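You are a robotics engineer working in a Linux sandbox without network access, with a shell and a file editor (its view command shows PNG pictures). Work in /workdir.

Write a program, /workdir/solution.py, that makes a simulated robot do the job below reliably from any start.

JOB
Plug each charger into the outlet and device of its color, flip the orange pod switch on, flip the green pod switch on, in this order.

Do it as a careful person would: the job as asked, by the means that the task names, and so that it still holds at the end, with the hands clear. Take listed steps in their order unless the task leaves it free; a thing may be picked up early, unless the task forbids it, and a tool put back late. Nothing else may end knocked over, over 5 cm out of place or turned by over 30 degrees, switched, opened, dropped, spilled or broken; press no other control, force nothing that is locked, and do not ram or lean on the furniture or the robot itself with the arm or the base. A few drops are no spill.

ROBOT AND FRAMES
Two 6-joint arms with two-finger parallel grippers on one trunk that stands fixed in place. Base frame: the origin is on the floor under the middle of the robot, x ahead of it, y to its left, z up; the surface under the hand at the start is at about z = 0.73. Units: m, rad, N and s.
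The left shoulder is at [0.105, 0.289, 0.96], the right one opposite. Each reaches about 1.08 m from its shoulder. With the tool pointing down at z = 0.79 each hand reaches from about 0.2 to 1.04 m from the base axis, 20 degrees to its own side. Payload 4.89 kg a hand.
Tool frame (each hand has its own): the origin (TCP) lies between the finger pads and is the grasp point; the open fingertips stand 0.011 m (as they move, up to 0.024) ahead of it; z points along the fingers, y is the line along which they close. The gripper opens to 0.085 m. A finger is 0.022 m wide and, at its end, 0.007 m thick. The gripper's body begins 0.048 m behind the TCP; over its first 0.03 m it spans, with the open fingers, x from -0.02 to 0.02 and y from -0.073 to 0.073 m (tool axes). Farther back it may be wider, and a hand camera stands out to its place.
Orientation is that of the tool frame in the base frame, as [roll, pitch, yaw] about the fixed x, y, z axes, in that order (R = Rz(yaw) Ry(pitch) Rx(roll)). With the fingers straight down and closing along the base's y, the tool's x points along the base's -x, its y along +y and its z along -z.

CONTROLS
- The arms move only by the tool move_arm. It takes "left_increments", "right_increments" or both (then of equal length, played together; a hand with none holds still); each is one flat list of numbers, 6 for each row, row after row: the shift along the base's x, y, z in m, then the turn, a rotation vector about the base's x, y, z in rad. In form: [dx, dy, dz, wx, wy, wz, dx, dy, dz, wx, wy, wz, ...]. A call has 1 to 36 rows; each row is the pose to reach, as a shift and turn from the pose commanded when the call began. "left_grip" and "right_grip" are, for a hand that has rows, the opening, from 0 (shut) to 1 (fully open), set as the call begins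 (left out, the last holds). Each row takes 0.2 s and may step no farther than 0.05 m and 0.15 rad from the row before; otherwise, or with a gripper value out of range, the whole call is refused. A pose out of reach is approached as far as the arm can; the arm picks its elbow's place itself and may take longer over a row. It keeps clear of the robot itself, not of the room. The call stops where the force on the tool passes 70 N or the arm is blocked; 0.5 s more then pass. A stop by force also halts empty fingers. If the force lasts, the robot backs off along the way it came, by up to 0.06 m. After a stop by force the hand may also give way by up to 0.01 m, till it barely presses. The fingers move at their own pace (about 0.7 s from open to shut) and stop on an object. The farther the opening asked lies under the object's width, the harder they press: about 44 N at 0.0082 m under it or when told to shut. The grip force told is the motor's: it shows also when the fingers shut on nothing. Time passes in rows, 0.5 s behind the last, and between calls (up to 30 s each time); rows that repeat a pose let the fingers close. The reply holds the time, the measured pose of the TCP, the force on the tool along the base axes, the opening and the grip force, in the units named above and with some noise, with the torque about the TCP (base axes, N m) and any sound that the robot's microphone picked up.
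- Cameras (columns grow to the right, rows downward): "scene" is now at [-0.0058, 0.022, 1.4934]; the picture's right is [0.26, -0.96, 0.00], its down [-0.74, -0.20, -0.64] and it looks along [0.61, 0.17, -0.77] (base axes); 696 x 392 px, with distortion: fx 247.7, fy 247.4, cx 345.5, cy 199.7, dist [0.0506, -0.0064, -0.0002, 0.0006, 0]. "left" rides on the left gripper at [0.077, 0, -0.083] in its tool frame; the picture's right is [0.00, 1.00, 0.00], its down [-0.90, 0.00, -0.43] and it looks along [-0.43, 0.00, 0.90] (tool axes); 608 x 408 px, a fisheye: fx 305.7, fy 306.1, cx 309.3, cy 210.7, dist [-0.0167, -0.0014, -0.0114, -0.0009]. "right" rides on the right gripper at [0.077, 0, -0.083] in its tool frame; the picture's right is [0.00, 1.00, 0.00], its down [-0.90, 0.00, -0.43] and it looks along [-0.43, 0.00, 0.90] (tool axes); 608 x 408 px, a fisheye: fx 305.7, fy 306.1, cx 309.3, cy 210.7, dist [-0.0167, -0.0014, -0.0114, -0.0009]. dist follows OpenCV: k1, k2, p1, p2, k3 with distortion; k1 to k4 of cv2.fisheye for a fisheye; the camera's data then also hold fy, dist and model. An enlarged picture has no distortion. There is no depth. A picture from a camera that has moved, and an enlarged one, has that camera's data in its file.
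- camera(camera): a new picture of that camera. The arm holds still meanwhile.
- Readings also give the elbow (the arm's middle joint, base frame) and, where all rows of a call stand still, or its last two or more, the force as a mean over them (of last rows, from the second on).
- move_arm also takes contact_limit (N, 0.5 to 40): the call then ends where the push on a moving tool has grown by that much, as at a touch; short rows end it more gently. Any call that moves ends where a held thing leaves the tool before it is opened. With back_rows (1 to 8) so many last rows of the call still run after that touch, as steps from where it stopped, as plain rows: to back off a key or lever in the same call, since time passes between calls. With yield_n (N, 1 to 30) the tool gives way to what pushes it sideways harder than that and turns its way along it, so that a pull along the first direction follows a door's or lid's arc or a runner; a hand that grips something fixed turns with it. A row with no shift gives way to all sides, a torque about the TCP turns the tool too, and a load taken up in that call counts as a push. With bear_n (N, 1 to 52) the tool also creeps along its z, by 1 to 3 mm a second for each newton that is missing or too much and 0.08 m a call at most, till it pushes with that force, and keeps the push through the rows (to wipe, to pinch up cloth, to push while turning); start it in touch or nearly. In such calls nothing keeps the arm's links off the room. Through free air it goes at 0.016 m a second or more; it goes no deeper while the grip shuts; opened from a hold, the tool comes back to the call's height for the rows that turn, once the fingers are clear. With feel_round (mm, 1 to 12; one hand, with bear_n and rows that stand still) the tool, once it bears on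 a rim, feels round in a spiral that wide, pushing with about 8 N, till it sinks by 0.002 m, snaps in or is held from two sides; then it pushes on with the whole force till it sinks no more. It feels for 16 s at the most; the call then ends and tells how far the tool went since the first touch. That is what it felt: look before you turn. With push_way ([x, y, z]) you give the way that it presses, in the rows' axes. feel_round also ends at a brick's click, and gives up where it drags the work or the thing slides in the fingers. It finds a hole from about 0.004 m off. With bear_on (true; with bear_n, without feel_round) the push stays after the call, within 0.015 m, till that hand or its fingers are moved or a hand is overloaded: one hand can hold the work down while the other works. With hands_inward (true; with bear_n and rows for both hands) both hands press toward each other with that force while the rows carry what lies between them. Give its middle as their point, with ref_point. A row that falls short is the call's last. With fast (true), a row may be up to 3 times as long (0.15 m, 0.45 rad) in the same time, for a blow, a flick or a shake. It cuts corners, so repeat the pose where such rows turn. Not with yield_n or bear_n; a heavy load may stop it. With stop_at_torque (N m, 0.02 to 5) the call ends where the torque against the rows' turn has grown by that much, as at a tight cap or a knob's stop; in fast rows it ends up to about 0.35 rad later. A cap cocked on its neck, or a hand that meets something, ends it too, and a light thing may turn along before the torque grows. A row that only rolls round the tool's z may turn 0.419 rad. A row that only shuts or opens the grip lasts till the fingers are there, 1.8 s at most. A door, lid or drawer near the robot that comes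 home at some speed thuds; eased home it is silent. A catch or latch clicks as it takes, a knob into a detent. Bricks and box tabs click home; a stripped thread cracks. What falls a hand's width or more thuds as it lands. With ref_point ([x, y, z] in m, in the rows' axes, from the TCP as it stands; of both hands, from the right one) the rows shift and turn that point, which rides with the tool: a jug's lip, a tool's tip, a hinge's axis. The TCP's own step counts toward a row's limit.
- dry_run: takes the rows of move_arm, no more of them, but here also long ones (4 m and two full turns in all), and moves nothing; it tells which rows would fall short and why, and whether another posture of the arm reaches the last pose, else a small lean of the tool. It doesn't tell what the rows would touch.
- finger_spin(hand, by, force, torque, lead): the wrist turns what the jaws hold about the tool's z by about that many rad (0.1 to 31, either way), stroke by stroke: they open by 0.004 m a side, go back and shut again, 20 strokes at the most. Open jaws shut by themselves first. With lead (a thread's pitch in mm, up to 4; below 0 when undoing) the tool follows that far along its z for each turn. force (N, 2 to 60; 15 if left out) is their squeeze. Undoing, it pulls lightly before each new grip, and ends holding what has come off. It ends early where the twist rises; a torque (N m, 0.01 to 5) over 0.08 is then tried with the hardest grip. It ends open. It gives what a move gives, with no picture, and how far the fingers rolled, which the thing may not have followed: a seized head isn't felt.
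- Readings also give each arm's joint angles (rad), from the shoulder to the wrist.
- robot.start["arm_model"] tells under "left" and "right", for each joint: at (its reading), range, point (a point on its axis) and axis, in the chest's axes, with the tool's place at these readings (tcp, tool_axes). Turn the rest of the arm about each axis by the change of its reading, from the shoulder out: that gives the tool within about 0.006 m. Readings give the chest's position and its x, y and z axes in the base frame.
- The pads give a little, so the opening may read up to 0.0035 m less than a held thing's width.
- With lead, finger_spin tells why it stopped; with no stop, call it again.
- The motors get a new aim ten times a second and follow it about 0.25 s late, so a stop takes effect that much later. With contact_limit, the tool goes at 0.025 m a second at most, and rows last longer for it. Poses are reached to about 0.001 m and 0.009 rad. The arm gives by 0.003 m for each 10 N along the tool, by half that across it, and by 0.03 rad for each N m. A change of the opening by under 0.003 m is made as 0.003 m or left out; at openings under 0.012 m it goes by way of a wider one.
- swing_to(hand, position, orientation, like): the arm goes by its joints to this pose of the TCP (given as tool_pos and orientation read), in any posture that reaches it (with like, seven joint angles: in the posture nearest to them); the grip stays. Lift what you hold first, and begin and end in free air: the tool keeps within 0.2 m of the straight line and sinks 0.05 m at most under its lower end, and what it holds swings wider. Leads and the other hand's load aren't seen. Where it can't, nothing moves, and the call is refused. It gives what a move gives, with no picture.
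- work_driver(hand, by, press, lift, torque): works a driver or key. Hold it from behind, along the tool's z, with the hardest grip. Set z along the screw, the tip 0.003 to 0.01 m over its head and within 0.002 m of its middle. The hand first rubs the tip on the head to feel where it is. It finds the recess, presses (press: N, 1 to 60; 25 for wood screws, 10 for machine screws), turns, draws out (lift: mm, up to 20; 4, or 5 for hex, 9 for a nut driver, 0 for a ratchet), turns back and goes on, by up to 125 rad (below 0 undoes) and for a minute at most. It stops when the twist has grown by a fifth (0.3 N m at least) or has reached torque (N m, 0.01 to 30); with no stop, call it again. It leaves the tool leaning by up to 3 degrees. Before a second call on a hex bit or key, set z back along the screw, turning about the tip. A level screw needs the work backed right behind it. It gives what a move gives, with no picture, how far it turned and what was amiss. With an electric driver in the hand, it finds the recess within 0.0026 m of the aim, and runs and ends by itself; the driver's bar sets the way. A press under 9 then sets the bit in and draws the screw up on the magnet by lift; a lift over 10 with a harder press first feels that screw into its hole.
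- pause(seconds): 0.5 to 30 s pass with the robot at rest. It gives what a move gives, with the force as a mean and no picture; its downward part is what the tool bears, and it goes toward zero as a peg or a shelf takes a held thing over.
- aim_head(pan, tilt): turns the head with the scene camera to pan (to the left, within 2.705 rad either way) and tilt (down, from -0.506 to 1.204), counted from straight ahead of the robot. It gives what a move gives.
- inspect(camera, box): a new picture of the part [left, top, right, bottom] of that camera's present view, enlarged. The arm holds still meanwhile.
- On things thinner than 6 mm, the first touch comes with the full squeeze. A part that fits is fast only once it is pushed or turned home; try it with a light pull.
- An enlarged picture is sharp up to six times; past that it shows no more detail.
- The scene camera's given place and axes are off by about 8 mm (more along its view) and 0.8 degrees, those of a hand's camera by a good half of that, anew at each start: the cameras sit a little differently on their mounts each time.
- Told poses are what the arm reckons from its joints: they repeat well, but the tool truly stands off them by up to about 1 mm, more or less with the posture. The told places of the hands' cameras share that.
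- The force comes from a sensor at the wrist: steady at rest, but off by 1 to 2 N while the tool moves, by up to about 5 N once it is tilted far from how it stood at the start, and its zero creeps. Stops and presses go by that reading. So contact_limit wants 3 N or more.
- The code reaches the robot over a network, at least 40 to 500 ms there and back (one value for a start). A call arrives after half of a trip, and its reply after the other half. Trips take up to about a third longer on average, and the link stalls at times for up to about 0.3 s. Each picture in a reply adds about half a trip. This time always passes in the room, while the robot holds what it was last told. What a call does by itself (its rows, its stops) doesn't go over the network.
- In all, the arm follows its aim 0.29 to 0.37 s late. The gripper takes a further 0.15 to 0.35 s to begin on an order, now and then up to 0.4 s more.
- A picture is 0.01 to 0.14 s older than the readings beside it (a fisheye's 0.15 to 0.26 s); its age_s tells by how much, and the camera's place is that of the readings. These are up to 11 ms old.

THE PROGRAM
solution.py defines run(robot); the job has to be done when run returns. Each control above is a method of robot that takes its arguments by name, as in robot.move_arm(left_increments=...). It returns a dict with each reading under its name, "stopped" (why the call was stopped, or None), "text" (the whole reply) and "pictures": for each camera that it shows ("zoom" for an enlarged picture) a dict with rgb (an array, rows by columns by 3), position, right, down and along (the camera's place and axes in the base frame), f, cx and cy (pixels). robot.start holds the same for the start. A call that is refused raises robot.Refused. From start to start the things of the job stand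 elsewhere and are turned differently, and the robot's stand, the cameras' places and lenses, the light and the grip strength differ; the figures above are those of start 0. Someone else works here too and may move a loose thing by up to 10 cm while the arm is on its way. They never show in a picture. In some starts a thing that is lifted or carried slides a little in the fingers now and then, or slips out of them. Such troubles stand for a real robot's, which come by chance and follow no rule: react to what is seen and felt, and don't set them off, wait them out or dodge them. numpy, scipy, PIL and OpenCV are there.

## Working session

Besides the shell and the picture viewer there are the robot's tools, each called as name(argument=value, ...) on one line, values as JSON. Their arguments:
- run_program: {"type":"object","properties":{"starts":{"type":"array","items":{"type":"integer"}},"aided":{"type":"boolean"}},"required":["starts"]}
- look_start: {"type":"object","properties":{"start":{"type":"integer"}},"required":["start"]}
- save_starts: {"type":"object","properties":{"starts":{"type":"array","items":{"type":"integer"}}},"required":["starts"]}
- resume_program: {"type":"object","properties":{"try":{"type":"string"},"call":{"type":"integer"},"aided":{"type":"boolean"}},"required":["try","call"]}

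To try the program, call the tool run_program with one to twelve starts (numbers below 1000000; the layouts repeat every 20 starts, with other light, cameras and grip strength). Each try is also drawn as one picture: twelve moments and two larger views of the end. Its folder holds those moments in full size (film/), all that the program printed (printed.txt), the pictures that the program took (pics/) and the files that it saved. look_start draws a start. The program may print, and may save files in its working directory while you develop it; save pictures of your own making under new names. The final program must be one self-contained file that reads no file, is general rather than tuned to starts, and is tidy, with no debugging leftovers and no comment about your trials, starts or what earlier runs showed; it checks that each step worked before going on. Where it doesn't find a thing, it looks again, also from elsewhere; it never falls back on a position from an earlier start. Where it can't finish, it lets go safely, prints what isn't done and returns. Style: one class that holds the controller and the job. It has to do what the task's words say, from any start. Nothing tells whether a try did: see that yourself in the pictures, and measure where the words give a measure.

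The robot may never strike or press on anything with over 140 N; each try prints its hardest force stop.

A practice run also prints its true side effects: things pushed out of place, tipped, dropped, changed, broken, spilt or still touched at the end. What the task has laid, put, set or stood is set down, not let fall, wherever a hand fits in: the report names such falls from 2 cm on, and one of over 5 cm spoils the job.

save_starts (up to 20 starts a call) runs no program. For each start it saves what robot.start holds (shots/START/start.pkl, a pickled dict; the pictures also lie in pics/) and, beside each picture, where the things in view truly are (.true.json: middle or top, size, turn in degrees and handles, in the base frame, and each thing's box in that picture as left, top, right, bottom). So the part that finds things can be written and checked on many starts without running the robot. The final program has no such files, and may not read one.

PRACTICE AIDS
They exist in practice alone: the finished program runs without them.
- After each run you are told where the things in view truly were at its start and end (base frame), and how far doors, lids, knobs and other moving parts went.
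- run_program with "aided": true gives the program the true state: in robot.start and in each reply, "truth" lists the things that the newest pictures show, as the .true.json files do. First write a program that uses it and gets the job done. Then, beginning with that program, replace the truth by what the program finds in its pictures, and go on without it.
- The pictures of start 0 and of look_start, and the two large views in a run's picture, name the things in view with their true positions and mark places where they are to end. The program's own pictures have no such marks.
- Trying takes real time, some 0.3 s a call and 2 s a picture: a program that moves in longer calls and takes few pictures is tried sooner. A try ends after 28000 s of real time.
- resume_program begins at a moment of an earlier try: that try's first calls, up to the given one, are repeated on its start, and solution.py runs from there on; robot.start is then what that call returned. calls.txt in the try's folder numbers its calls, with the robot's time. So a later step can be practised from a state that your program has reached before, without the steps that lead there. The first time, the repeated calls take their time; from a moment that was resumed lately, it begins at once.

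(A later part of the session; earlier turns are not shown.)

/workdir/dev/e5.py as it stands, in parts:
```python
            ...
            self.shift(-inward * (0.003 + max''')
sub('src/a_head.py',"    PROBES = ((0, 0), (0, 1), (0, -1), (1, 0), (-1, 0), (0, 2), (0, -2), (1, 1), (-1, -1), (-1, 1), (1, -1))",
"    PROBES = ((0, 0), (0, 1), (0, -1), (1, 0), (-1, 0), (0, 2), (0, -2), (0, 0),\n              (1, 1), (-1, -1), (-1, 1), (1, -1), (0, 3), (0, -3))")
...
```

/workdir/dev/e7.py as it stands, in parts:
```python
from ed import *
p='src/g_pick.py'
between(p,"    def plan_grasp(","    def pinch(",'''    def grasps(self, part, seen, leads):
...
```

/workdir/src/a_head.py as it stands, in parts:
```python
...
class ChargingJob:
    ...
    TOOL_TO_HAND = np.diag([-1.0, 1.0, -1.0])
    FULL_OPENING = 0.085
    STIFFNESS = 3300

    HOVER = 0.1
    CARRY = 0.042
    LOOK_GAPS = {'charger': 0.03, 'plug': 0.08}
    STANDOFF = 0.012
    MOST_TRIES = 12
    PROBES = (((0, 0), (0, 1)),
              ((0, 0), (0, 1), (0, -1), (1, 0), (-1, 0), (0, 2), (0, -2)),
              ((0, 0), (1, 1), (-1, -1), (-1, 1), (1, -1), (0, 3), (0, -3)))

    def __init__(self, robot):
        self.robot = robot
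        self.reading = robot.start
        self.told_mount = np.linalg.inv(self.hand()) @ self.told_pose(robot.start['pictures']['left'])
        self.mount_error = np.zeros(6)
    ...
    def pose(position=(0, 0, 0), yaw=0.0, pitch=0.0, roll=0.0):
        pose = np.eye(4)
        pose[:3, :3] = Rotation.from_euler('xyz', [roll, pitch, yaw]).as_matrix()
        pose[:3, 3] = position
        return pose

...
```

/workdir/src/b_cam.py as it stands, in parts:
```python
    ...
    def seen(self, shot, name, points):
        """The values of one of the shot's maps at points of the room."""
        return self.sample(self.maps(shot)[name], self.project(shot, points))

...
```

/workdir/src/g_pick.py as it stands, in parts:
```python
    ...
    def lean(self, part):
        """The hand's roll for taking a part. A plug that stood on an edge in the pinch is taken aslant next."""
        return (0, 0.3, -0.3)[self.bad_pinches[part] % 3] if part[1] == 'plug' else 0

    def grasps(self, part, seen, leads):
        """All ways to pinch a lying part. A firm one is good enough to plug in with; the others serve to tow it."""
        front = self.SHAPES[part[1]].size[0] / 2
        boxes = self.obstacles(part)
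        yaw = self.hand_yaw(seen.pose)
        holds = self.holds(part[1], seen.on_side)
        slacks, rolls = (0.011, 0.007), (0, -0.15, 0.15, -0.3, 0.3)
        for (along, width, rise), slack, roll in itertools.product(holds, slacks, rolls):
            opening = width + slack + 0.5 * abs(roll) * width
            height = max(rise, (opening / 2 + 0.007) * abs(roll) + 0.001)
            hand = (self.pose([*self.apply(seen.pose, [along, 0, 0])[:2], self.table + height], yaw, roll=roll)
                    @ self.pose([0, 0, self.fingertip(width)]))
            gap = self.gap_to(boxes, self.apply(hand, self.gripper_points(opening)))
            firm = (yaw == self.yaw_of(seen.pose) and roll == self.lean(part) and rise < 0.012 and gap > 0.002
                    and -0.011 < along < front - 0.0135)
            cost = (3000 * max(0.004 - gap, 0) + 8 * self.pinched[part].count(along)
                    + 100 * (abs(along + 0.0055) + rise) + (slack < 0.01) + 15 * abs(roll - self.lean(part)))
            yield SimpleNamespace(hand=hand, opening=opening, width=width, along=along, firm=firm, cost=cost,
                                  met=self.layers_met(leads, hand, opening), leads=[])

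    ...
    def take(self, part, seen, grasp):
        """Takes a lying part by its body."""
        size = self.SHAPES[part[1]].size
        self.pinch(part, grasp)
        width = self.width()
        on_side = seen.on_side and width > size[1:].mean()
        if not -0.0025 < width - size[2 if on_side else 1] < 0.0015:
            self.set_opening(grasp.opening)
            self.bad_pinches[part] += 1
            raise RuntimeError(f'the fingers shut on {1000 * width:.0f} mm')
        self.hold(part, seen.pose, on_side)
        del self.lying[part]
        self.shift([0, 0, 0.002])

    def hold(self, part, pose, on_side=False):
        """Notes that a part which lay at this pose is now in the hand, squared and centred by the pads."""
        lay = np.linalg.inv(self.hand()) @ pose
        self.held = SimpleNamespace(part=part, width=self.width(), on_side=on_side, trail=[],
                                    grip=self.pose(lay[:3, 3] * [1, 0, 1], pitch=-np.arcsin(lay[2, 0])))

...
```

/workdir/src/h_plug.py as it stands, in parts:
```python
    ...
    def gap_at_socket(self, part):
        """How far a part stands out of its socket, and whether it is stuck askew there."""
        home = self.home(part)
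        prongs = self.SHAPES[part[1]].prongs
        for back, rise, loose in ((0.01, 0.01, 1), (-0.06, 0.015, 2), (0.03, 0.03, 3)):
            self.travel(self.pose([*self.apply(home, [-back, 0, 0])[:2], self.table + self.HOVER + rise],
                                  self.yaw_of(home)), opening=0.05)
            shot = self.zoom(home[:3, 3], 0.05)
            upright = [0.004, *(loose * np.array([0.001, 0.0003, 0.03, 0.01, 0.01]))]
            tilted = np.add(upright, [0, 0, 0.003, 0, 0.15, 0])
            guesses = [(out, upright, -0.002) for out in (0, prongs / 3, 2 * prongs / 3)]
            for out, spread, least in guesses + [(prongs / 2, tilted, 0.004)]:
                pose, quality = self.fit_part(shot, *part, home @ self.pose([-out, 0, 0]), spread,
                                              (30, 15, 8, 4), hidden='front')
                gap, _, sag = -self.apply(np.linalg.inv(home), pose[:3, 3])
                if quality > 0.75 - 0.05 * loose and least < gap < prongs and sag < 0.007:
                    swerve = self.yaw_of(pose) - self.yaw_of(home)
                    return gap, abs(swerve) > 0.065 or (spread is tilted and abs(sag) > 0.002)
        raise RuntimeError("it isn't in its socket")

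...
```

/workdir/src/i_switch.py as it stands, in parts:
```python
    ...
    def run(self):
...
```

```bash
cd /workdir && python3 dev/lg.py 032_start218 0 100000 m > /tmp/l.txt; n=$(grep -n "fit_lying.*orange plug" /tmp/l.txt | head -1 | cut -d: -f1); sed -n "$n,\$p" /tmp/l.txt | grep -v "^[0-9]*   #" | head -32 | cut -c1-165; echo; python3 dev/lg.py 032_start198 0 100000 m > /tmp/l.txt;  n=$(grep -n "fit_lying.*orange plug" /tmp/l.txt | head -1 | cut -d: -f1); sed -n "$n,\$p" /tmp/l.txt | grep -v "^[0-9]*   #" | grep -v "fit_lying\|push" | head -60 | cut -c1-150
```

```text
295 fit_lying pic41 orange plug {pose=<[663.6 62.6 735.6] ypr[-73.2 0.0 0.0]> quality=1 on_side=False} T[663 62 736] y-163.0 t90
296 fit_lying pic41 green plug {pose=<[659.4 102.6 735.6] ypr[-67.3 0.0 0.0]> quality=0.9344 on_side=False} T[659 102 736] y-157.0 t90
299 < plan_grasp {hand=<[656.5 61.5 759.4] ypr[-73.2 0.0 17.2]> opening=0.0248 width=0.012 along=-0.001 firm=True cost=0.6 met=0 leads=()} 
305 < take None grip=<[1.0 -0.0 -25.1] ypr[0.0 -0.2 0.0]>}
308 fit_part pic42 orange plug (<[663.0 61.9 737.4] ypr[-73.0 0.4 17.2]> 0.7) T[663 62 738] y-163.0 t90
309 fit_part pic42 orange plug (<[662.9 61.9 737.6] ypr[-73.0 0.5 17.2]> 0.74) T[663 62 738] y-163.0 t90
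310 fit_part pic42 orange plug (<[662.5 62.4 738.6] ypr[-72.7 1.5 17.2]> 0.7059) T[663 62 738] y-163.0 t90
311 fit_part pic42 orange plug (<[663.9 61.1 735.6] ypr[-73.8 -1.8 17.2]> 0.5714) T[663 62 738] y-163.0 t90
312 fit_part pic42 orange plug (<[662.2 62.7 739.2] ypr[-72.4 2.3 17.3]> 0.75) T[663 62 738] y-163.0 t90
313 fit_part pic42 orange plug (<[662.5 65.8 740.4] ypr[-74.6 -4.1 17.3]> 0.2885) T[663 62 738] y-163.0 t90
314 fit_part pic42 orange plug (<[663.6 62.9 739.6] ypr[-70.3 9.8 17.5]> 0.2708) T[663 62 738] y-163.0 t90
315 fit_held pic42 orange plug (<[663.0 61.9 737.4] ypr[-73.0 0.4 17.2]> 0.7) T[663 62 738] y-163.0 t90
320 PRINT orange plug: it slipped out of the fingers; trying again
321 > recover ()
326 fit_lying pic43 green plug {pose=<[660.7 109.1 735.6] ypr[-70.4 0.0 0.0]> quality=0.8983 on_side=False} T[660 109 737] y-162.0 t90
327 fit_lying pic43 orange plug {pose=<[660.8 73.1 735.6] ypr[-72.7 0.0 0.0]> quality=0.9623 on_side=False} T[661 72 736] y-163.0 t90
330 < plan_grasp {hand=<[655.2 135.3 756.7] ypr[-70.4 0.0 -8.6]> opening=0.01734 width=0.0059 along=-0.0265 firm=False cost=4.45 met=3 leads=()} 
331 > tow ((green plug) {pose=<[660.7, 109.1
343 fit_lying pic44 orange plug {pose=<[625.2 102.4 735.6] ypr[-68.7 0.0 0.0]> quality=0.9848 on_side=False} T[625 102 736] y-159.0 t90
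346 fit_lying pic45 orange plug {pose=<[624.1 102.2 735.6] ypr[-68.6 0.0 0.0]> quality=0.9828 on_side=False} T[625 102 736] y-159.0 t90
347 fit_lying pic45 green plug {pose=<[620.2 138.8 735.6] ypr[-70.3 0.0 0.0]> quality=0.9365 on_side=False} T[620 139 736] y-161.0 t89
350 < plan_grasp {hand=<[623.0 85.6 759.4] ypr[-68.6 0.0 17.2]> opening=0.0248 width=0.012 along=0.015 firm=False cost=2.2 met=0 leads=()} 
351 > tow ((orange plug) {pose=<[624.1, 102.
363 fit_lying pic46 orange plug {pose=<[624.1 82.7 735.6] ypr[-70.6 0.0 0.0]> quality=0.9649 on_side=False} T[624 82 736] y-161.0 t90
364 fit_lying pic46 green plug {pose=<[624.2 123.7 735.6] ypr[-64.3 0.0 0.0]> quality=0.9545 on_side=False} T[623 123 736] y-155.0 t89
367 < plan_grasp {hand=<[617.0 81.3 759.4] ypr[-70.6 0.0 17.2]> opening=0.0248 width=0.012 along=-0.001 firm=True cost=0.6 met=0 leads=()} 
373 < take None grip=<[1.3 -0.0 -25.0] ypr[0.0 -0.0 0.0]>}
376 fit_part pic47 orange plug (<[624.2 82.4 737.4] ypr[-70.2 0.3 17.3]> 0.74) T[623 82 738] y-161.0 t90
377 fit_part pic47 orange plug (<[624.1 82.4 737.5] ypr[-70.2 0.5 17.3]> 0.72) T[623 82 738] y-161.0 t90
378 fit_part pic47 orange plug (<[623.6 82.9 738.6] ypr[-69.9 1.6 17.3]> 0.7551) T[623 82 738] y-161.0 t90
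379 fit_part pic47 orange plug (<[624.3 83.1 736.9] ypr[-71.5 -3.2 17.3]> 0.3878) T[623 82 738] y-161.0 t90
380 fit_part pic47 orange plug (<[623.4 83.1 739.0] ypr[-69.7 2.1 17.4]> 0.76) T[623 82 738] y-161.0 t90

300 < plan_grasp {hand=<[656.2 62.5 759.7] ypr[-73.3 0.0 17.2]> opening=0.0248 width=0.012 along=-0.004 firm=True cost=0.3 met=0 leads=()} 
306 < take None grip=<[3.6 -0.0 -25.5] ypr[0.0 0.2 0.0]>}
309 fit_part pic42 orange plug (<[664.4 60.8 737.0] ypr[-73.1 0.2 17.5]> 0.76) T[664 61 737] y-163.0 t90
310 fit_part pic42 orange plug (<[664.4 60.8 737.0] ypr[-73.1 0.3 17.5]> 0.76) T[664 61 737] y-163.0 t90
311 fit_part pic42 orange plug (<[664.2 61.1 737.5] ypr[-73.0 0.7 17.5]> 0.78) T[664 61 737] y-163.0 t90
312 fit_part pic42 orange plug (<[664.8 60.4 736.3] ypr[-73.4 -0.4 17.5]> 0.78) T[664 61 737] y-163.0 t90
313 fit_part pic42 orange plug (<[663.9 61.4 738.1] ypr[-72.8 1.3 17.6]> 0.7843) T[664 61 737] y-163.0 t90
314 fit_part pic42 orange plug (<[664.4 63.9 739.4] ypr[-74.5 -3.4 17.6]> 0.2308) T[664 61 737] y-163.0 t90
315 fit_part pic42 orange plug (<[664.8 61.9 739.5] ypr[-69.9 10.8 17.9]> 0.4468) T[664 61 737] y-163.0 t90
316 fit_held pic42 orange plug (<[664.4 60.8 737.0] ypr[-73.1 0.2 17.5]> 0.76) T[664 61 737] y-163.0 t90
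322 > insert ()
326 fit_part pic43 orange plug (<[617.7 186.9 778.0] ypr[-0.1 -0.0 0.0]> 0.7255) T[617 187 778] y-90.0 t90
327 fit_part pic43 orange plug (<[617.5 186.9 778.0] ypr[-0.1 -0.5 0.0]> 0.7451) T[617 187 778] y-90.0 t90
328 fit_part pic43 orange plug (<[617.4 186.9 778.2] ypr[-0.1 -0.4 0.0]> 0.7451) T[617 187 778] y-90.0 t90
329 fit_part pic43 orange plug (<[618.1 186.8 777.1] ypr[-0.0 -1.3 0.0]> 0.72) T[617 187 778] y-90.0 t90
330 fit_part pic43 orange plug (<[617.4 186.9 778.5] ypr[-0.0 0.7 -0.0]> 0.7059) T[617 187 778] y-90.0 t90
331 fit_part pic43 orange plug (<[615.6 186.9 779.7] ypr[-0.1 -1.5 0.1]> 0.6667) T[617 187 778] y-90.0 t90
332 fit_part pic43 orange plug (<[616.6 186.9 779.7] ypr[-0.1 1.4 -0.0]> 0.7255) T[617 187 778] y-90.0 t90
333 fit_held pic43 orange plug (<[617.7 186.9 778.0] ypr[-0.1 -0.0 0.0]> 0.7255) T[617 187 778] y-90.0 t90
335 PRINT orange plug: it has slid in the fingers; trying again
336 > recover ()
337 > set_down ()
355 < plan_grasp {hand=<[640.0 143.2 759.7] ypr[-67.5 0.0 -17.2]> opening=0.0248 width=0.012 along=-0.004 firm=True cost=0.3 met=0 leads=()} 
361 < take None grip=<[3.6 -0.0 -22.9] ypr[0.0 -0.3 0.0]>}
364 fit_part pic46 green plug (<[636.8 136.3 739.4] ypr[-67.4 -0.1 -17.2]> 0.9804) T[636 137 740] y-158.0 t90
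365 fit_held pic46 green plug (<[636.8 136.3 739.4] ypr[-67.4 -0.1 -17.2]> 0.9804) T[636 137 740] y-158.0 t90
371 > insert ()
375 fit_part pic47 green plug (<[618.0 107.2 777.5] ypr[-0.1 -0.1 0.0]> 1) T[617 107 778] y-90.0 t90
376 fit_held pic47 green plug (<[618.0 107.2 777.5] ypr[-0.1 -0.1 0.0]> 1) T[617 107 778] y-90.0 t90
401 fit_part pic48 green plug (<[619.4 106.9 777.9] ypr[0.1 0.5 -0.0]> 0.5306) T[617 107 784] y-90.0 t72
402 fit_part pic48 green plug (<[620.2 106.8 778.1] ypr[-0.0 16.2 -0.0]> 0.76) T[617 107 784] y-90.0 t72
403 fit_part pic48 green plug (<[617.9 106.7 783.2] ypr[0.1 17.4 -0.0]> 1) T[617 107 784] y-90.0 t72
404 fit_held pic48 green plug (<[617.9 106.7 783.2] ypr[0.1 17.4 -0.0]> 1) T[617 107 784] y-90.0 t72
422 < insert True 
423 > confirm ((green plug) True)
428 fit_part pic49 green plug (<[706.6 106.2 776.7] ypr[-0.2 -0.0 0.0]> 0.973) T[706 106 776] y-90.0 t90
429 < gap_at_socket (0.0001507 False) 
430 PRINT green plug is plugged in
434 > search (((orange plug)) [0.6197, 0.184
442 < plan_grasp {hand=<[629.9 74.3 759.7] ypr[-57.9 0.0 17.2]> opening=0.0248 width=0.012 along=-0.009 firm=True cost=0.5 met=0 leads=()} 
448 < take None grip=<[8.4 -0.0 -22.9] ypr[0.0 -0.0 0.0]>}
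451 fit_part pic53 orange plug (<[640.0 71.3 739.4] ypr[-57.9 -0.0 17.1]> 0.72) T[640 71 739] y-148.0 t90
452 fit_part pic53 orange plug (<[640.1 71.0 739.3] ypr[-57.8 0.6 17.1]> 0.7391) T[640 71 739] y-148.0 t90
453 fit_part pic53 orange plug (<[641.3 70.2 737.5] ypr[-58.2 -0.8 17.1]> 0.8571) T[640 71 739] y-148.0 t90
454 fit_part pic53 orange plug (<[641.3 70.3 737.6] ypr[-58.3 -1.0 17.1]> 0.875) T[640 71 739] y-148.0 t90
455 fit_part pic53 orange plug (<[640.7 70.6 738.5] ypr[-57.9 0.2 17.1]> 0.8542) T[640 71 739] y-148.0 t90
456 fit_part pic53 orange plug (<[639.2 72.2 740.3] ypr[-58.1 -0.8 17.1]> 0.7) T[640 71 739] y-148.0 t90
457 fit_part pic53 orange plug (<[640.5 70.8 738.9] ypr[-57.7 0.5 17.1]> 0.7755) T[640 71 739] y-148.0 t90
458 fit_held pic53 orange plug (<[641.3 70.2 737.5] ypr[-58.2 -0.8 17.1]> 0.8571) T[640 71 739] y-148.0 t90
464 > insert ()
468 fit_part pic54 orange plug (<[618.3 186.8 778.1] ypr[0.1 0.0 0.2]> 0.9) T[617 186 779] y-90.0 t89
469 fit_part pic54 orange plug (<[618.3 186.8 778.1] ypr[0.1 -0.0 0.2]> 0.9) T[617 186 779] y-90.0 t89
470 fit_part pic54 orange plug (<[617.9 186.8 778.7] ypr[0.1 0.5 0.2]> 0.94) T[617 186 779] y-90.0 t89
471 fit_part pic54 orange plug (<[618.5 186.8 777.8] ypr[0.1 -0.3 0.2]> 0.88) T[617 186 779] y-90.0 t89
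472 fit_part pic54 orange plug (<[617.3 186.8 779.5] ypr[0.1 1.3 0.1]> 0.8163) T[617 186 779] y-90.0 t89
473 fit_part pic54 orange plug (<[617.8 186.8 778.8] ypr[0.1 0.6 0.2]> 0.9388) T[617 186 779] y-90.0 t89
474 fit_part pic54 orange plug (<[617.0 186.8 780.0] ypr[0.1 1.7 0.1]> 0.8125) T[617 186 779] y-90.0 t89
475 fit_held pic54 orange plug (<[618.3 186.8 778.1] ypr[0.1 0.0 0.2]> 0.9) T[617 186 779] y-90.0 t89
477 PRINT orange plug: it has slid in the fingers; trying again
478 > recover ()
```

```bash
cd /workdir && grep "fit_part.*green plug" /tmp/l.txt | tail -2 | cut -c1-140; python3 - <<'E'
def sub(p,a,b):
    p='src/'+p; s=open(p).read(); assert s.count(a)==1,(p,a); open(p,'w').write(s.replace(a,b))
sub('g_pick.py',"return (0, 0.3, -0.3)[self.bad_pinches[part] % 3] if part[1] == 'plug' else 0","return self.ROLLS[self.bad_pinches[part] % len(self.ROLLS)] if part[1] == 'plug' else 0")
sub('g_pick.py',"""        slacks, rolls = (0.011, 0.007), (0, -0.15, 0.15, -0.3, 0.3)
        for (along, width, rise), slack, roll in itertools.product(holds, slacks, rolls):""","""        for (along, width, rise), slack, roll in itertools.product(holds, (0.011, 0.007), self.ROLLS):""")
sub('g_pick.py',"""        self.hold(part, seen.pose, on_side)
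""","""        self.bad_pinches[part] = 0
        self.hold(part, seen.pose, on_side)
""")
sub('a_head.py',"    MOST_TRIES = 12\n","    ROLLS = (0, -0.15, 0.15, -0.3, 0.3)\n    MOST_TRIES = 16\n")
E
cat > dev/b_lean.py <<'E'
def body(job):
    job.bad_pinches['orange','plug']=1; job.bad_pinches['green','plug']=2
    measure=job.measure_grip; n={}
    def off():
        part=job.held.part; n[part]=n.get(part,0)+1
        job.__dict__.pop('check_grip_serves',None); measure()
        if part[1]=='plug' and part[0]!='orange' and n[part] in (2,3):
            job.held.grip=job.held.grip@job.pose([0.022,0,0])@job.pose(pitch=0.3 if part[0]=='green' else -0.2)@job.pose([-0.022,0,0]); job.check_grip_serves=lambda:None
    job.measure_grip=off
    ChargingJob.run(job)
E
dev/build.sh dev dev/b_lean.py
```

```text
428 fit_part pic49 green plug (<[706.6 106.2 776.7] ypr[-0.2 -0.0 0.0]> 0.973) T[706 106 776] y-90.0 t90
647 fit_part pic70 green plug (<[706.2 107.9 776.7] ypr[-2.4 -0.0 0.0]> 0.9189) T[706 107 776] y-93.0 t92
1574 solution.py
```

run_program(starts=[218,198], aided=true)

```text
start 218: the program ran to its end; ended at 620 s after 388 calls; force stops 0; side effects: none; picture: runs/033_start218/film.png
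truly, at the start (base frame, m): orange charger lead middle [0.651, 0.232, 0.733]; orange charger middle [0.679, 0.49, 0.747], turned -19.0 degrees; orange charger plug middle [0.673, -0.016, 0.736], turned -163.0 degrees; green charger lead middle [0.604, 0.283, 0.733]; green charger middle [0.589, 0.531, 0.747], turned -9.0 degrees; green charger plug middle [0.668, 0.055, 0.736], turned -153.0 degrees; blue charger lead middle [0.429, 0.136, 0.733]; blue charger middle [0.465, 0.37, 0.747], turned -21.0 degrees; blue charger plug middle [0.444, -0.088, 0.736], turned -165.0 degrees; yellow gear middle [0.624, -0.242, 0.752], turned -90.0 degrees; receiver module middle [0.678, -0.25, 0.755], turned -90.0 degrees; white gear middle [0.624, -0.31, 0.752], turned -90.0 degrees; drive housing middle [0.525, -0.32, 0.751], turned -90.0 degrees; battery pack middle [0.678, -0.31, 0.756], turned -90.0 degrees; red shaft gear middle [0.624, -0.378, 0.77], turned -90.0 degrees; drive motor middle [0.678, -0.37, 0.755], turned -90.0 degrees
truly, at the end (base frame, m): orange charger lead middle [0.645, 0.327, 0.744]; orange charger middle [0.697, 0.535, 0.771], turned -90.0 degrees; orange charger plug middle [0.705, 0.186, 0.776], turned 174.0 degrees; green charger lead middle [0.627, 0.296, 0.743]; green charger middle [0.698, 0.45, 0.772], turned -90.0 degrees; green charger plug middle [0.706, 0.107, 0.775], turned -93.0 degrees; blue charger lead middle [0.627, 0.179, 0.747]; blue charger middle [0.698, 0.365, 0.772], turned -90.0 degrees; blue charger plug middle [0.706, -0.01, 0.764], turned -90.0 degrees; green pod switch middle [0.748, 0.102, 0.789], slid to 0.006 (shut 0.0, open 0.006); charging chart middle [0.904, 0.26, 0.863], turned -90.0 degrees; red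 shaft gear middle [0.624, -0.378, 0.77], turned -90.0 degrees; receiver module middle [0.678, -0.25, 0.755], turned -90.0 degrees; drive housing middle [0.525, -0.32, 0.751], turned -90.0 degrees; yellow gear middle [0.624, -0.242, 0.752], turned -90.0 degrees
truly, parts that move: orange pod switch slides from 0 (shut) to 6 (open) mm: -0 at the start, -0 to 6 on the way, 6 at the end; green pod switch slides from 0 (shut) to 6 (open) mm: -0 at the start, -0 to 6 on the way, 6 at the end
green plug: it isn't in its socket; trying again
green plug: the fingers met something on their way down; trying again
seated 6 switched ['orange', 'green']

start 198: the program ran to its end; ended at 581 s after 397 calls; force stops 0; side effects: none; picture: runs/033_start198/film.png
truly, at the start (base frame, m): orange charger lead middle [0.651, 0.232, 0.733]; orange charger middle [0.679, 0.49, 0.747], turned -19.0 degrees; orange charger plug middle [0.673, -0.016, 0.736], turned -163.0 degrees; green charger lead middle [0.604, 0.283, 0.733]; green charger middle [0.589, 0.531, 0.747], turned -9.0 degrees; green charger plug middle [0.668, 0.055, 0.736], turned -153.0 degrees; blue charger lead middle [0.429, 0.136, 0.733]; blue charger middle [0.465, 0.37, 0.747], turned -21.0 degrees; blue charger plug middle [0.444, -0.088, 0.736], turned -165.0 degrees; yellow gear middle [0.624, -0.242, 0.752], turned -90.0 degrees; receiver module middle [0.678, -0.25, 0.755], turned -90.0 degrees; white gear middle [0.624, -0.31, 0.752], turned -90.0 degrees; battery pack middle [0.678, -0.31, 0.756], turned -90.0 degrees; drive housing middle [0.525, -0.32, 0.751], turned -90.0 degrees
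truly, at the end (base frame, m): orange charger lead middle [0.642, 0.329, 0.744]; orange charger middle [0.698, 0.535, 0.772], turned -90.0 degrees; orange charger plug middle [0.706, 0.186, 0.776], turned 161.0 degrees; green charger lead middle [0.624, 0.297, 0.744]; green charger middle [0.698, 0.45, 0.773], turned -90.0 degrees; green charger plug middle [0.706, 0.107, 0.776], turned -92.0 degrees; blue charger lead middle [0.626, 0.179, 0.745]; blue charger middle [0.698, 0.365, 0.771], turned -90.0 degrees; blue charger plug middle [0.705, -0.01, 0.763], turned -91.0 degrees; green pod switch middle [0.748, 0.102, 0.789], slid to 0.006 (shut 0.0, open 0.006); charging chart middle [0.904, 0.26, 0.863], turned -90.0 degrees; red shaft gear middle [0.624, -0.378, 0.77], turned -90.0 degrees; receiver module middle [0.678, -0.25, 0.755], turned -90.0 degrees; drive housing middle [0.525, -0.32, 0.751], turned -90.0 degrees
truly, parts that move: red mailer right inner wall turns from 90 (shut) to 0 (open) degrees: 0 at the start, 0 to 0 on the way, 0 at the end; orange pod switch slides from 0 (shut) to 6 (open) mm: -0 at the start, -0 to 6 on the way, 6 at the end; green pod switch slides from 0 (shut) to 6 (open) mm: -0 at the start, -0 to 6 on the way, 6 at the end
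green plug: it won't go all the way in; trying again
seated 6 switched ['orange', 'green']
```

```bash
cd /workdir && sed -i 's/abs(swerve) > 0.065/abs(swerve) > 0.08/' src/h_plug.py; python3 dev/lg.py 033_start218 0 100000 m > /tmp/l.txt;  n=$(grep -n "isn't in its" /tmp/l.txt | head -1 | cut -d: -f1); sed -n "$((n-46)),$((n+10))p" /tmp/l.txt | sed 's/ o\[[^]]*\]//; s/ 0.0 0.0 0.0\]/]/; s/green plug //' | cut -c1-130
```

```text
324   #180 t295 d[-37.0 -0.0 0.0 -0.0 0.0 0.0] {contact_limit: 5} p[0.613 0.1083 0.8001] F[0.3 -0.2 0.3] w0.0124  
326 > insert ()
327   #181 t299 d[0.6 -1.5 -0.0 -126.8 83.3 1093.2] {contact_limit: 5} p[0.6133 0.1063 0.8002] F[0.1 0.5 -0.2] w0.0124  
330 fit_part pic44 (<[617.4 106.4 777.5] ypr[-0.6 0.1 0.2]> 0.9792) T[616 106 779] y-91.0 t90
331 fit_held pic44 (<[617.4 106.4 777.5] ypr[-0.6 0.1 0.2]> 0.9792) T[616 106 779] y-91.0 t90
333   #183 t302 d[63.0 0.5 -9.0 -6.4 -300.3 9.9] {contact_limit: 5} p[0.6769 0.1069 0.7912] F[-0.4 -0.2 0.3] w0.0124  
334   #184 t304 d[8.4 -0.1 -1.6 1.2 -0.3 -1.1] {contact_limit: 5} p[0.6853 0.1072 0.7894] F[-0.2 -0.4 0.2] w0.0124  
335   #185 t306 d[-0.0 -0.4 0.2 1.2 -2.3 -0.1] {contact_limit: 5} p[0.6853 0.1072 0.7895] F[0.1 -0.2 0.3] w0.0124  
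336   #186 t307 d[-0.0 -0.4 0.1 1.2 -2.3 -0.1] {contact_limit: 5} p[0.6855 0.1064 0.7904] F[0.0 -0.2 0.4] w0.0124  
337   #187 t309 d[9.8 0.0 0.0] {contact_limit: 8} p[0.6914 0.1065 0.7894] F[-0.1 0.4 0.4] w0.012 stopped in row 5 (left hand): the
339   #188 t310 d[3.0 0.0 0.0]  p[0.6914 0.1066 0.7895] F[-11.1 2.7 2.2] w0.012  
340   #189 t311 d[3.0 0.0 0.0]  p[0.6917 0.1065 0.7896] F[-16.6 2.5 3.5] w0.012  
341   #190 t312 d[1.6 0.0 0.0]  p[0.692 0.1064 0.7899] F[-23.6 3.5 4.7] w0.012  
342 < push False
344   #191 t314 d[2.7 0.0 0.0]  p[0.6921 0.1063 0.79] F[-30.4 5.0 5.7] w0.012  
345   #192 t315 d[2.7 0.0 0.0]  p[0.6924 0.1062 0.79] F[-36.5 5.9 6.5] w0.012  
346   #193 t316 d[2.5 0.0 0.0]  p[0.693 0.1064 0.7899] F[-42.9 4.3 7.1] w0.012  
347   #194 t317 d[2.2 0.0 0.0]  p[0.6936 0.1062 0.7893] F[-46.1 5.6 5.6] w0.012  
348   #195 t318 d[1.9 0.0 0.0]  p[0.6942 0.1062 0.789] F[-49.7 5.5 6.1] w0.012  
349   #196 t319 d[1.6 0.0 0.0]  p[0.6946 0.1061 0.7889] F[-54.1 7.2 6.9] w0.012  
350   #197 t320 d[1.5 0.0 0.0]  p[0.695 0.1062 0.7888] F[-56.2 6.8 7.4] w0.012  
351 < push False
353   #198 t321 d[-12.8 1.6 1.6]  p[0.6945 0.1065 0.7882] F[-18.6 -1.8 -3.3] w0.012  
354   #199 t322 d[-4.2 -0.4 -0.8]  p[0.6944 0.1066 0.7879] F[-6.4 -2.0 -5.0] w0.012  
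355   #200 t324 d[-1.5 -0.4 -1.2]  p[0.6943 0.1065 0.7878] F[-4.7 -1.2 -3.6] w0.012  
356   #201 t325 d[-1.1 -0.2 -0.9]  p[0.6945 0.1064 0.7873] F[-0.6 -0.4 -3.1] w0.012  
357   #202 t326 d[-0.1 -0.0 -0.8]  p[0.6944 0.1064 0.7872] F[-0.2 0.0 -0.8] w0.012  
359   #203 t329 d[0.0 0.0 0.0] {grip: 0.251} p[0.6946 0.1064 0.7875] F[0.3 0.0 0.5] w0.0216  
360 < insert False 
361 > confirm ((green plug) False)
363   #204 t330 d[0.0 0.0 42.1]  p[0.6944 0.1067 0.8301] F[0.7 0.1 0.2] w0.0216  
364   #205 t332 d[2.5 0.0 9.5 -3.8 298.0 -2.0] {grip: 0.588} p[0.6967 0.1062 0.8397] F[0.2 0.0 -0.4] w0.0496  
366 fit_part pic45 (<[707.6 107.0 775.9] ypr[-0.3 0.0 0.0]> 0.05405) T[701 113 770] y-108.0 t105
367 fit_part pic45 (<[702.7 106.3 775.9] ypr[0.5 -0.0 0.0]> 0.1579) T[701 113 770] y-108.0 t105
368 fit_part pic45 (<[699.1 106.9 775.9] ypr[0.1 0.0 0.0]> 0.2105) T[701 113 770] y-108.0 t105
369 fit_part pic45 (<[702.6 106.3 776.1] ypr[0.5 0.2 0.0]> 0.1579) T[701 113 770] y-108.0 t105
370   #207 t334 d[70.2 0.5 4.9 5.6 2.0 -1.5] {grip: 0.588} p[0.7672 0.1073 0.8442] F[-0.3 0.0 -0.1] w0.0496  
372 fit_part pic46 (<[706.4 107.8 775.9] ypr[-1.1 -0.0 0.0]> 0.1212) T[701 113 770] y-108.0 t105
373 fit_part pic46 (<[704.8 107.8 775.9] ypr[-1.1 -0.0 0.0]> 0.1471) T[701 113 770] y-108.0 t105
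374 fit_part pic46 (<[699.3 107.4 775.9] ypr[-0.9 0.0 -0.0]> 0.1667) T[701 113 770] y-108.0 t105
375 fit_part pic46 (<[702.4 107.8 775.8] ypr[-1.1 -0.3 0.0]> 0.1176) T[701 113 770] y-108.0 t105
376   #209 t336 d[-90.3 -0.6 15.4 -1.6 -2.0 -1.5] {grip: 0.588} p[0.6771 0.1068 0.8598] F[0.6 0.0 -0.3] w0.0496  
378 fit_part pic47 (<[706.5 107.4 775.9] ypr[-1.1 -0.0 -0.0]> 0.05128) T[701 113 770] y-108.0 t105
379 fit_part pic47 (<[703.9 107.6 775.9] ypr[-0.9 0.0 0.0]> 0.1282) T[701 113 770] y-108.0 t105
380 fit_part pic47 (<[698.7 106.5 775.9] ypr[2.1 0.0 0.0]> 0.1579) T[701 113 770] y-108.0 t105
381 fit_part pic47 (<[701.7 107.3 775.7] ypr[-0.9 -0.6 0.0]> 0.1842) T[701 113 770] y-108.0 t105
382 PRINT green plug: it isn't in its socket; trying again
383 > recover ()
384 > search (((green plug)) [0.6199, 0.0567
385   #211 t339 d[-119.8 -50.1 133.2 -1.3 -300.0 -1.8] {grip: 1.0} p[0.557 0.0561 0.9929] F[0.4 -0.4 0.6] w0.0853  
387   #213 t341 d[60.5 -6.1 0.1 -5.3 4.0 3.9] {grip: 1.0} p[0.6174 0.0503 0.9927] F[0.2 -0.4 -0.1] w0.0853  
389   #215 t344 d[-239.9 -0.3 0.3 3.4 -3.0 4.6] {grip: 1.0} p[0.3775 0.0505 0.9935] F[0.8 -0.1 0.2] w0.0853  
391   #217 t348 d[240.0 249.5 -0.5 5.3 0.0 -3.9] {grip: 1.0} p[0.6174 0.3001 0.9928] F[0.0 -0.2 0.3] w0.0853  
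393   #219 t351 d[-239.9 -0.1 0.2 -5.3 2.0 -3.3] {grip: 1.0} p[0.378 0.2999 0.993] F[0.4 -0.4 0.5] w0.0853  
395   #221 t354 d[239.5 250.1 0.0 -1.5 3.0 5.1] {grip: 1.0} p[0.6169 0.5499 0.9928] F[-0.1 -0.6 0.5] w0.0853  
397   #223 t357 d[-239.4 0.1 0.2 0.4 0.0 -1.5] {grip: 1.0} p[0.3784 0.5495 0.9927] F[0.7 0.3 0.6] w0.0853  
400   #225 t362 d[344.5 -430.1 -163.1 39.4 298.3 -261.3] {grip: 0.588} p[0.7223 0.1191 0.8302] F[-0.5 0.0 0.0] w0.0504  
```

```bash
cd /workdir; ls; ls src dev; cat dev/build.sh; wc -l src/*.py
```

```text
dev
pics
runs
shots
solution.py
src
start0
v
dev:
b_flip.py
b_lean.py
b_stress.py
b_weak.py
b_wrong.py
ba.py
base.py
build.sh
cal0.npz
dist.py
e1.py
e2.py
e3.py
e4.py
e5.py
e6.py
e7.py
ed.py
ev.py
final_v1.py
final_v2.py
final_v3.py
geo.py
held.pkl
lg.py
m1.py
m2.py
m3.py
mont.py
p1.py
pic.py
plot.py
pushes.py
replay.py
rl.py
src_019
src_023
src_029
st1.py
t1.py
t2.py
t3.py
t4.py
t_218.py
t_218b.py
t_218c.py
t_218d.py
t_218e.py
t_audit.py
t_cal.py
t_cap.py
t_col.py
t_fing.py
t_fing2.py
t_held0.py
t_held1.py
t_held2.py
t_held3.py
t_held4.py
t_ly.py
t_ly.py.tmp
t_po.py
t_port2.py
t_prong.py
t_seat.py
t_z.py
t_z2.py
t_z3.py
t_z4.py
t_z5.py
tail.py
tb.py

src:
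a_head.py
b_cam.py
c_find.py
d_move.py
e_setup.py
f_room.py
g_pick.py
h_plug.py
i_switch.py
z_run.py
#!/bin/bash
# build.sh final | dev [body file]
cd /workdir
if [ "$1" = final ]; then cat src/*.py > solution.py
else cat src/[a-y]_*.py dev/tail.py > solution.py
  if [ -n "$2" ]; then cat $2 >> solution.py; printf '\ndef run(robot): harness(robot,body)\n' >> solution.py; else printf '\ndef run(robot): harness(robot)\n' >> solution.py; fi
fi
python3 -c "import ast;ast.parse(open('solution.py').read())"; wc -l solution.py
  118 src/a_head.py
  189 src/b_cam.py
  253 src/c_find.py
   89 src/d_move.py
  148 src/e_setup.py
  125 src/f_room.py
  271 src/g_pick.py
  242 src/h_plug.py
   60 src/i_switch.py
    3 src/z_run.py
 1498 total
```

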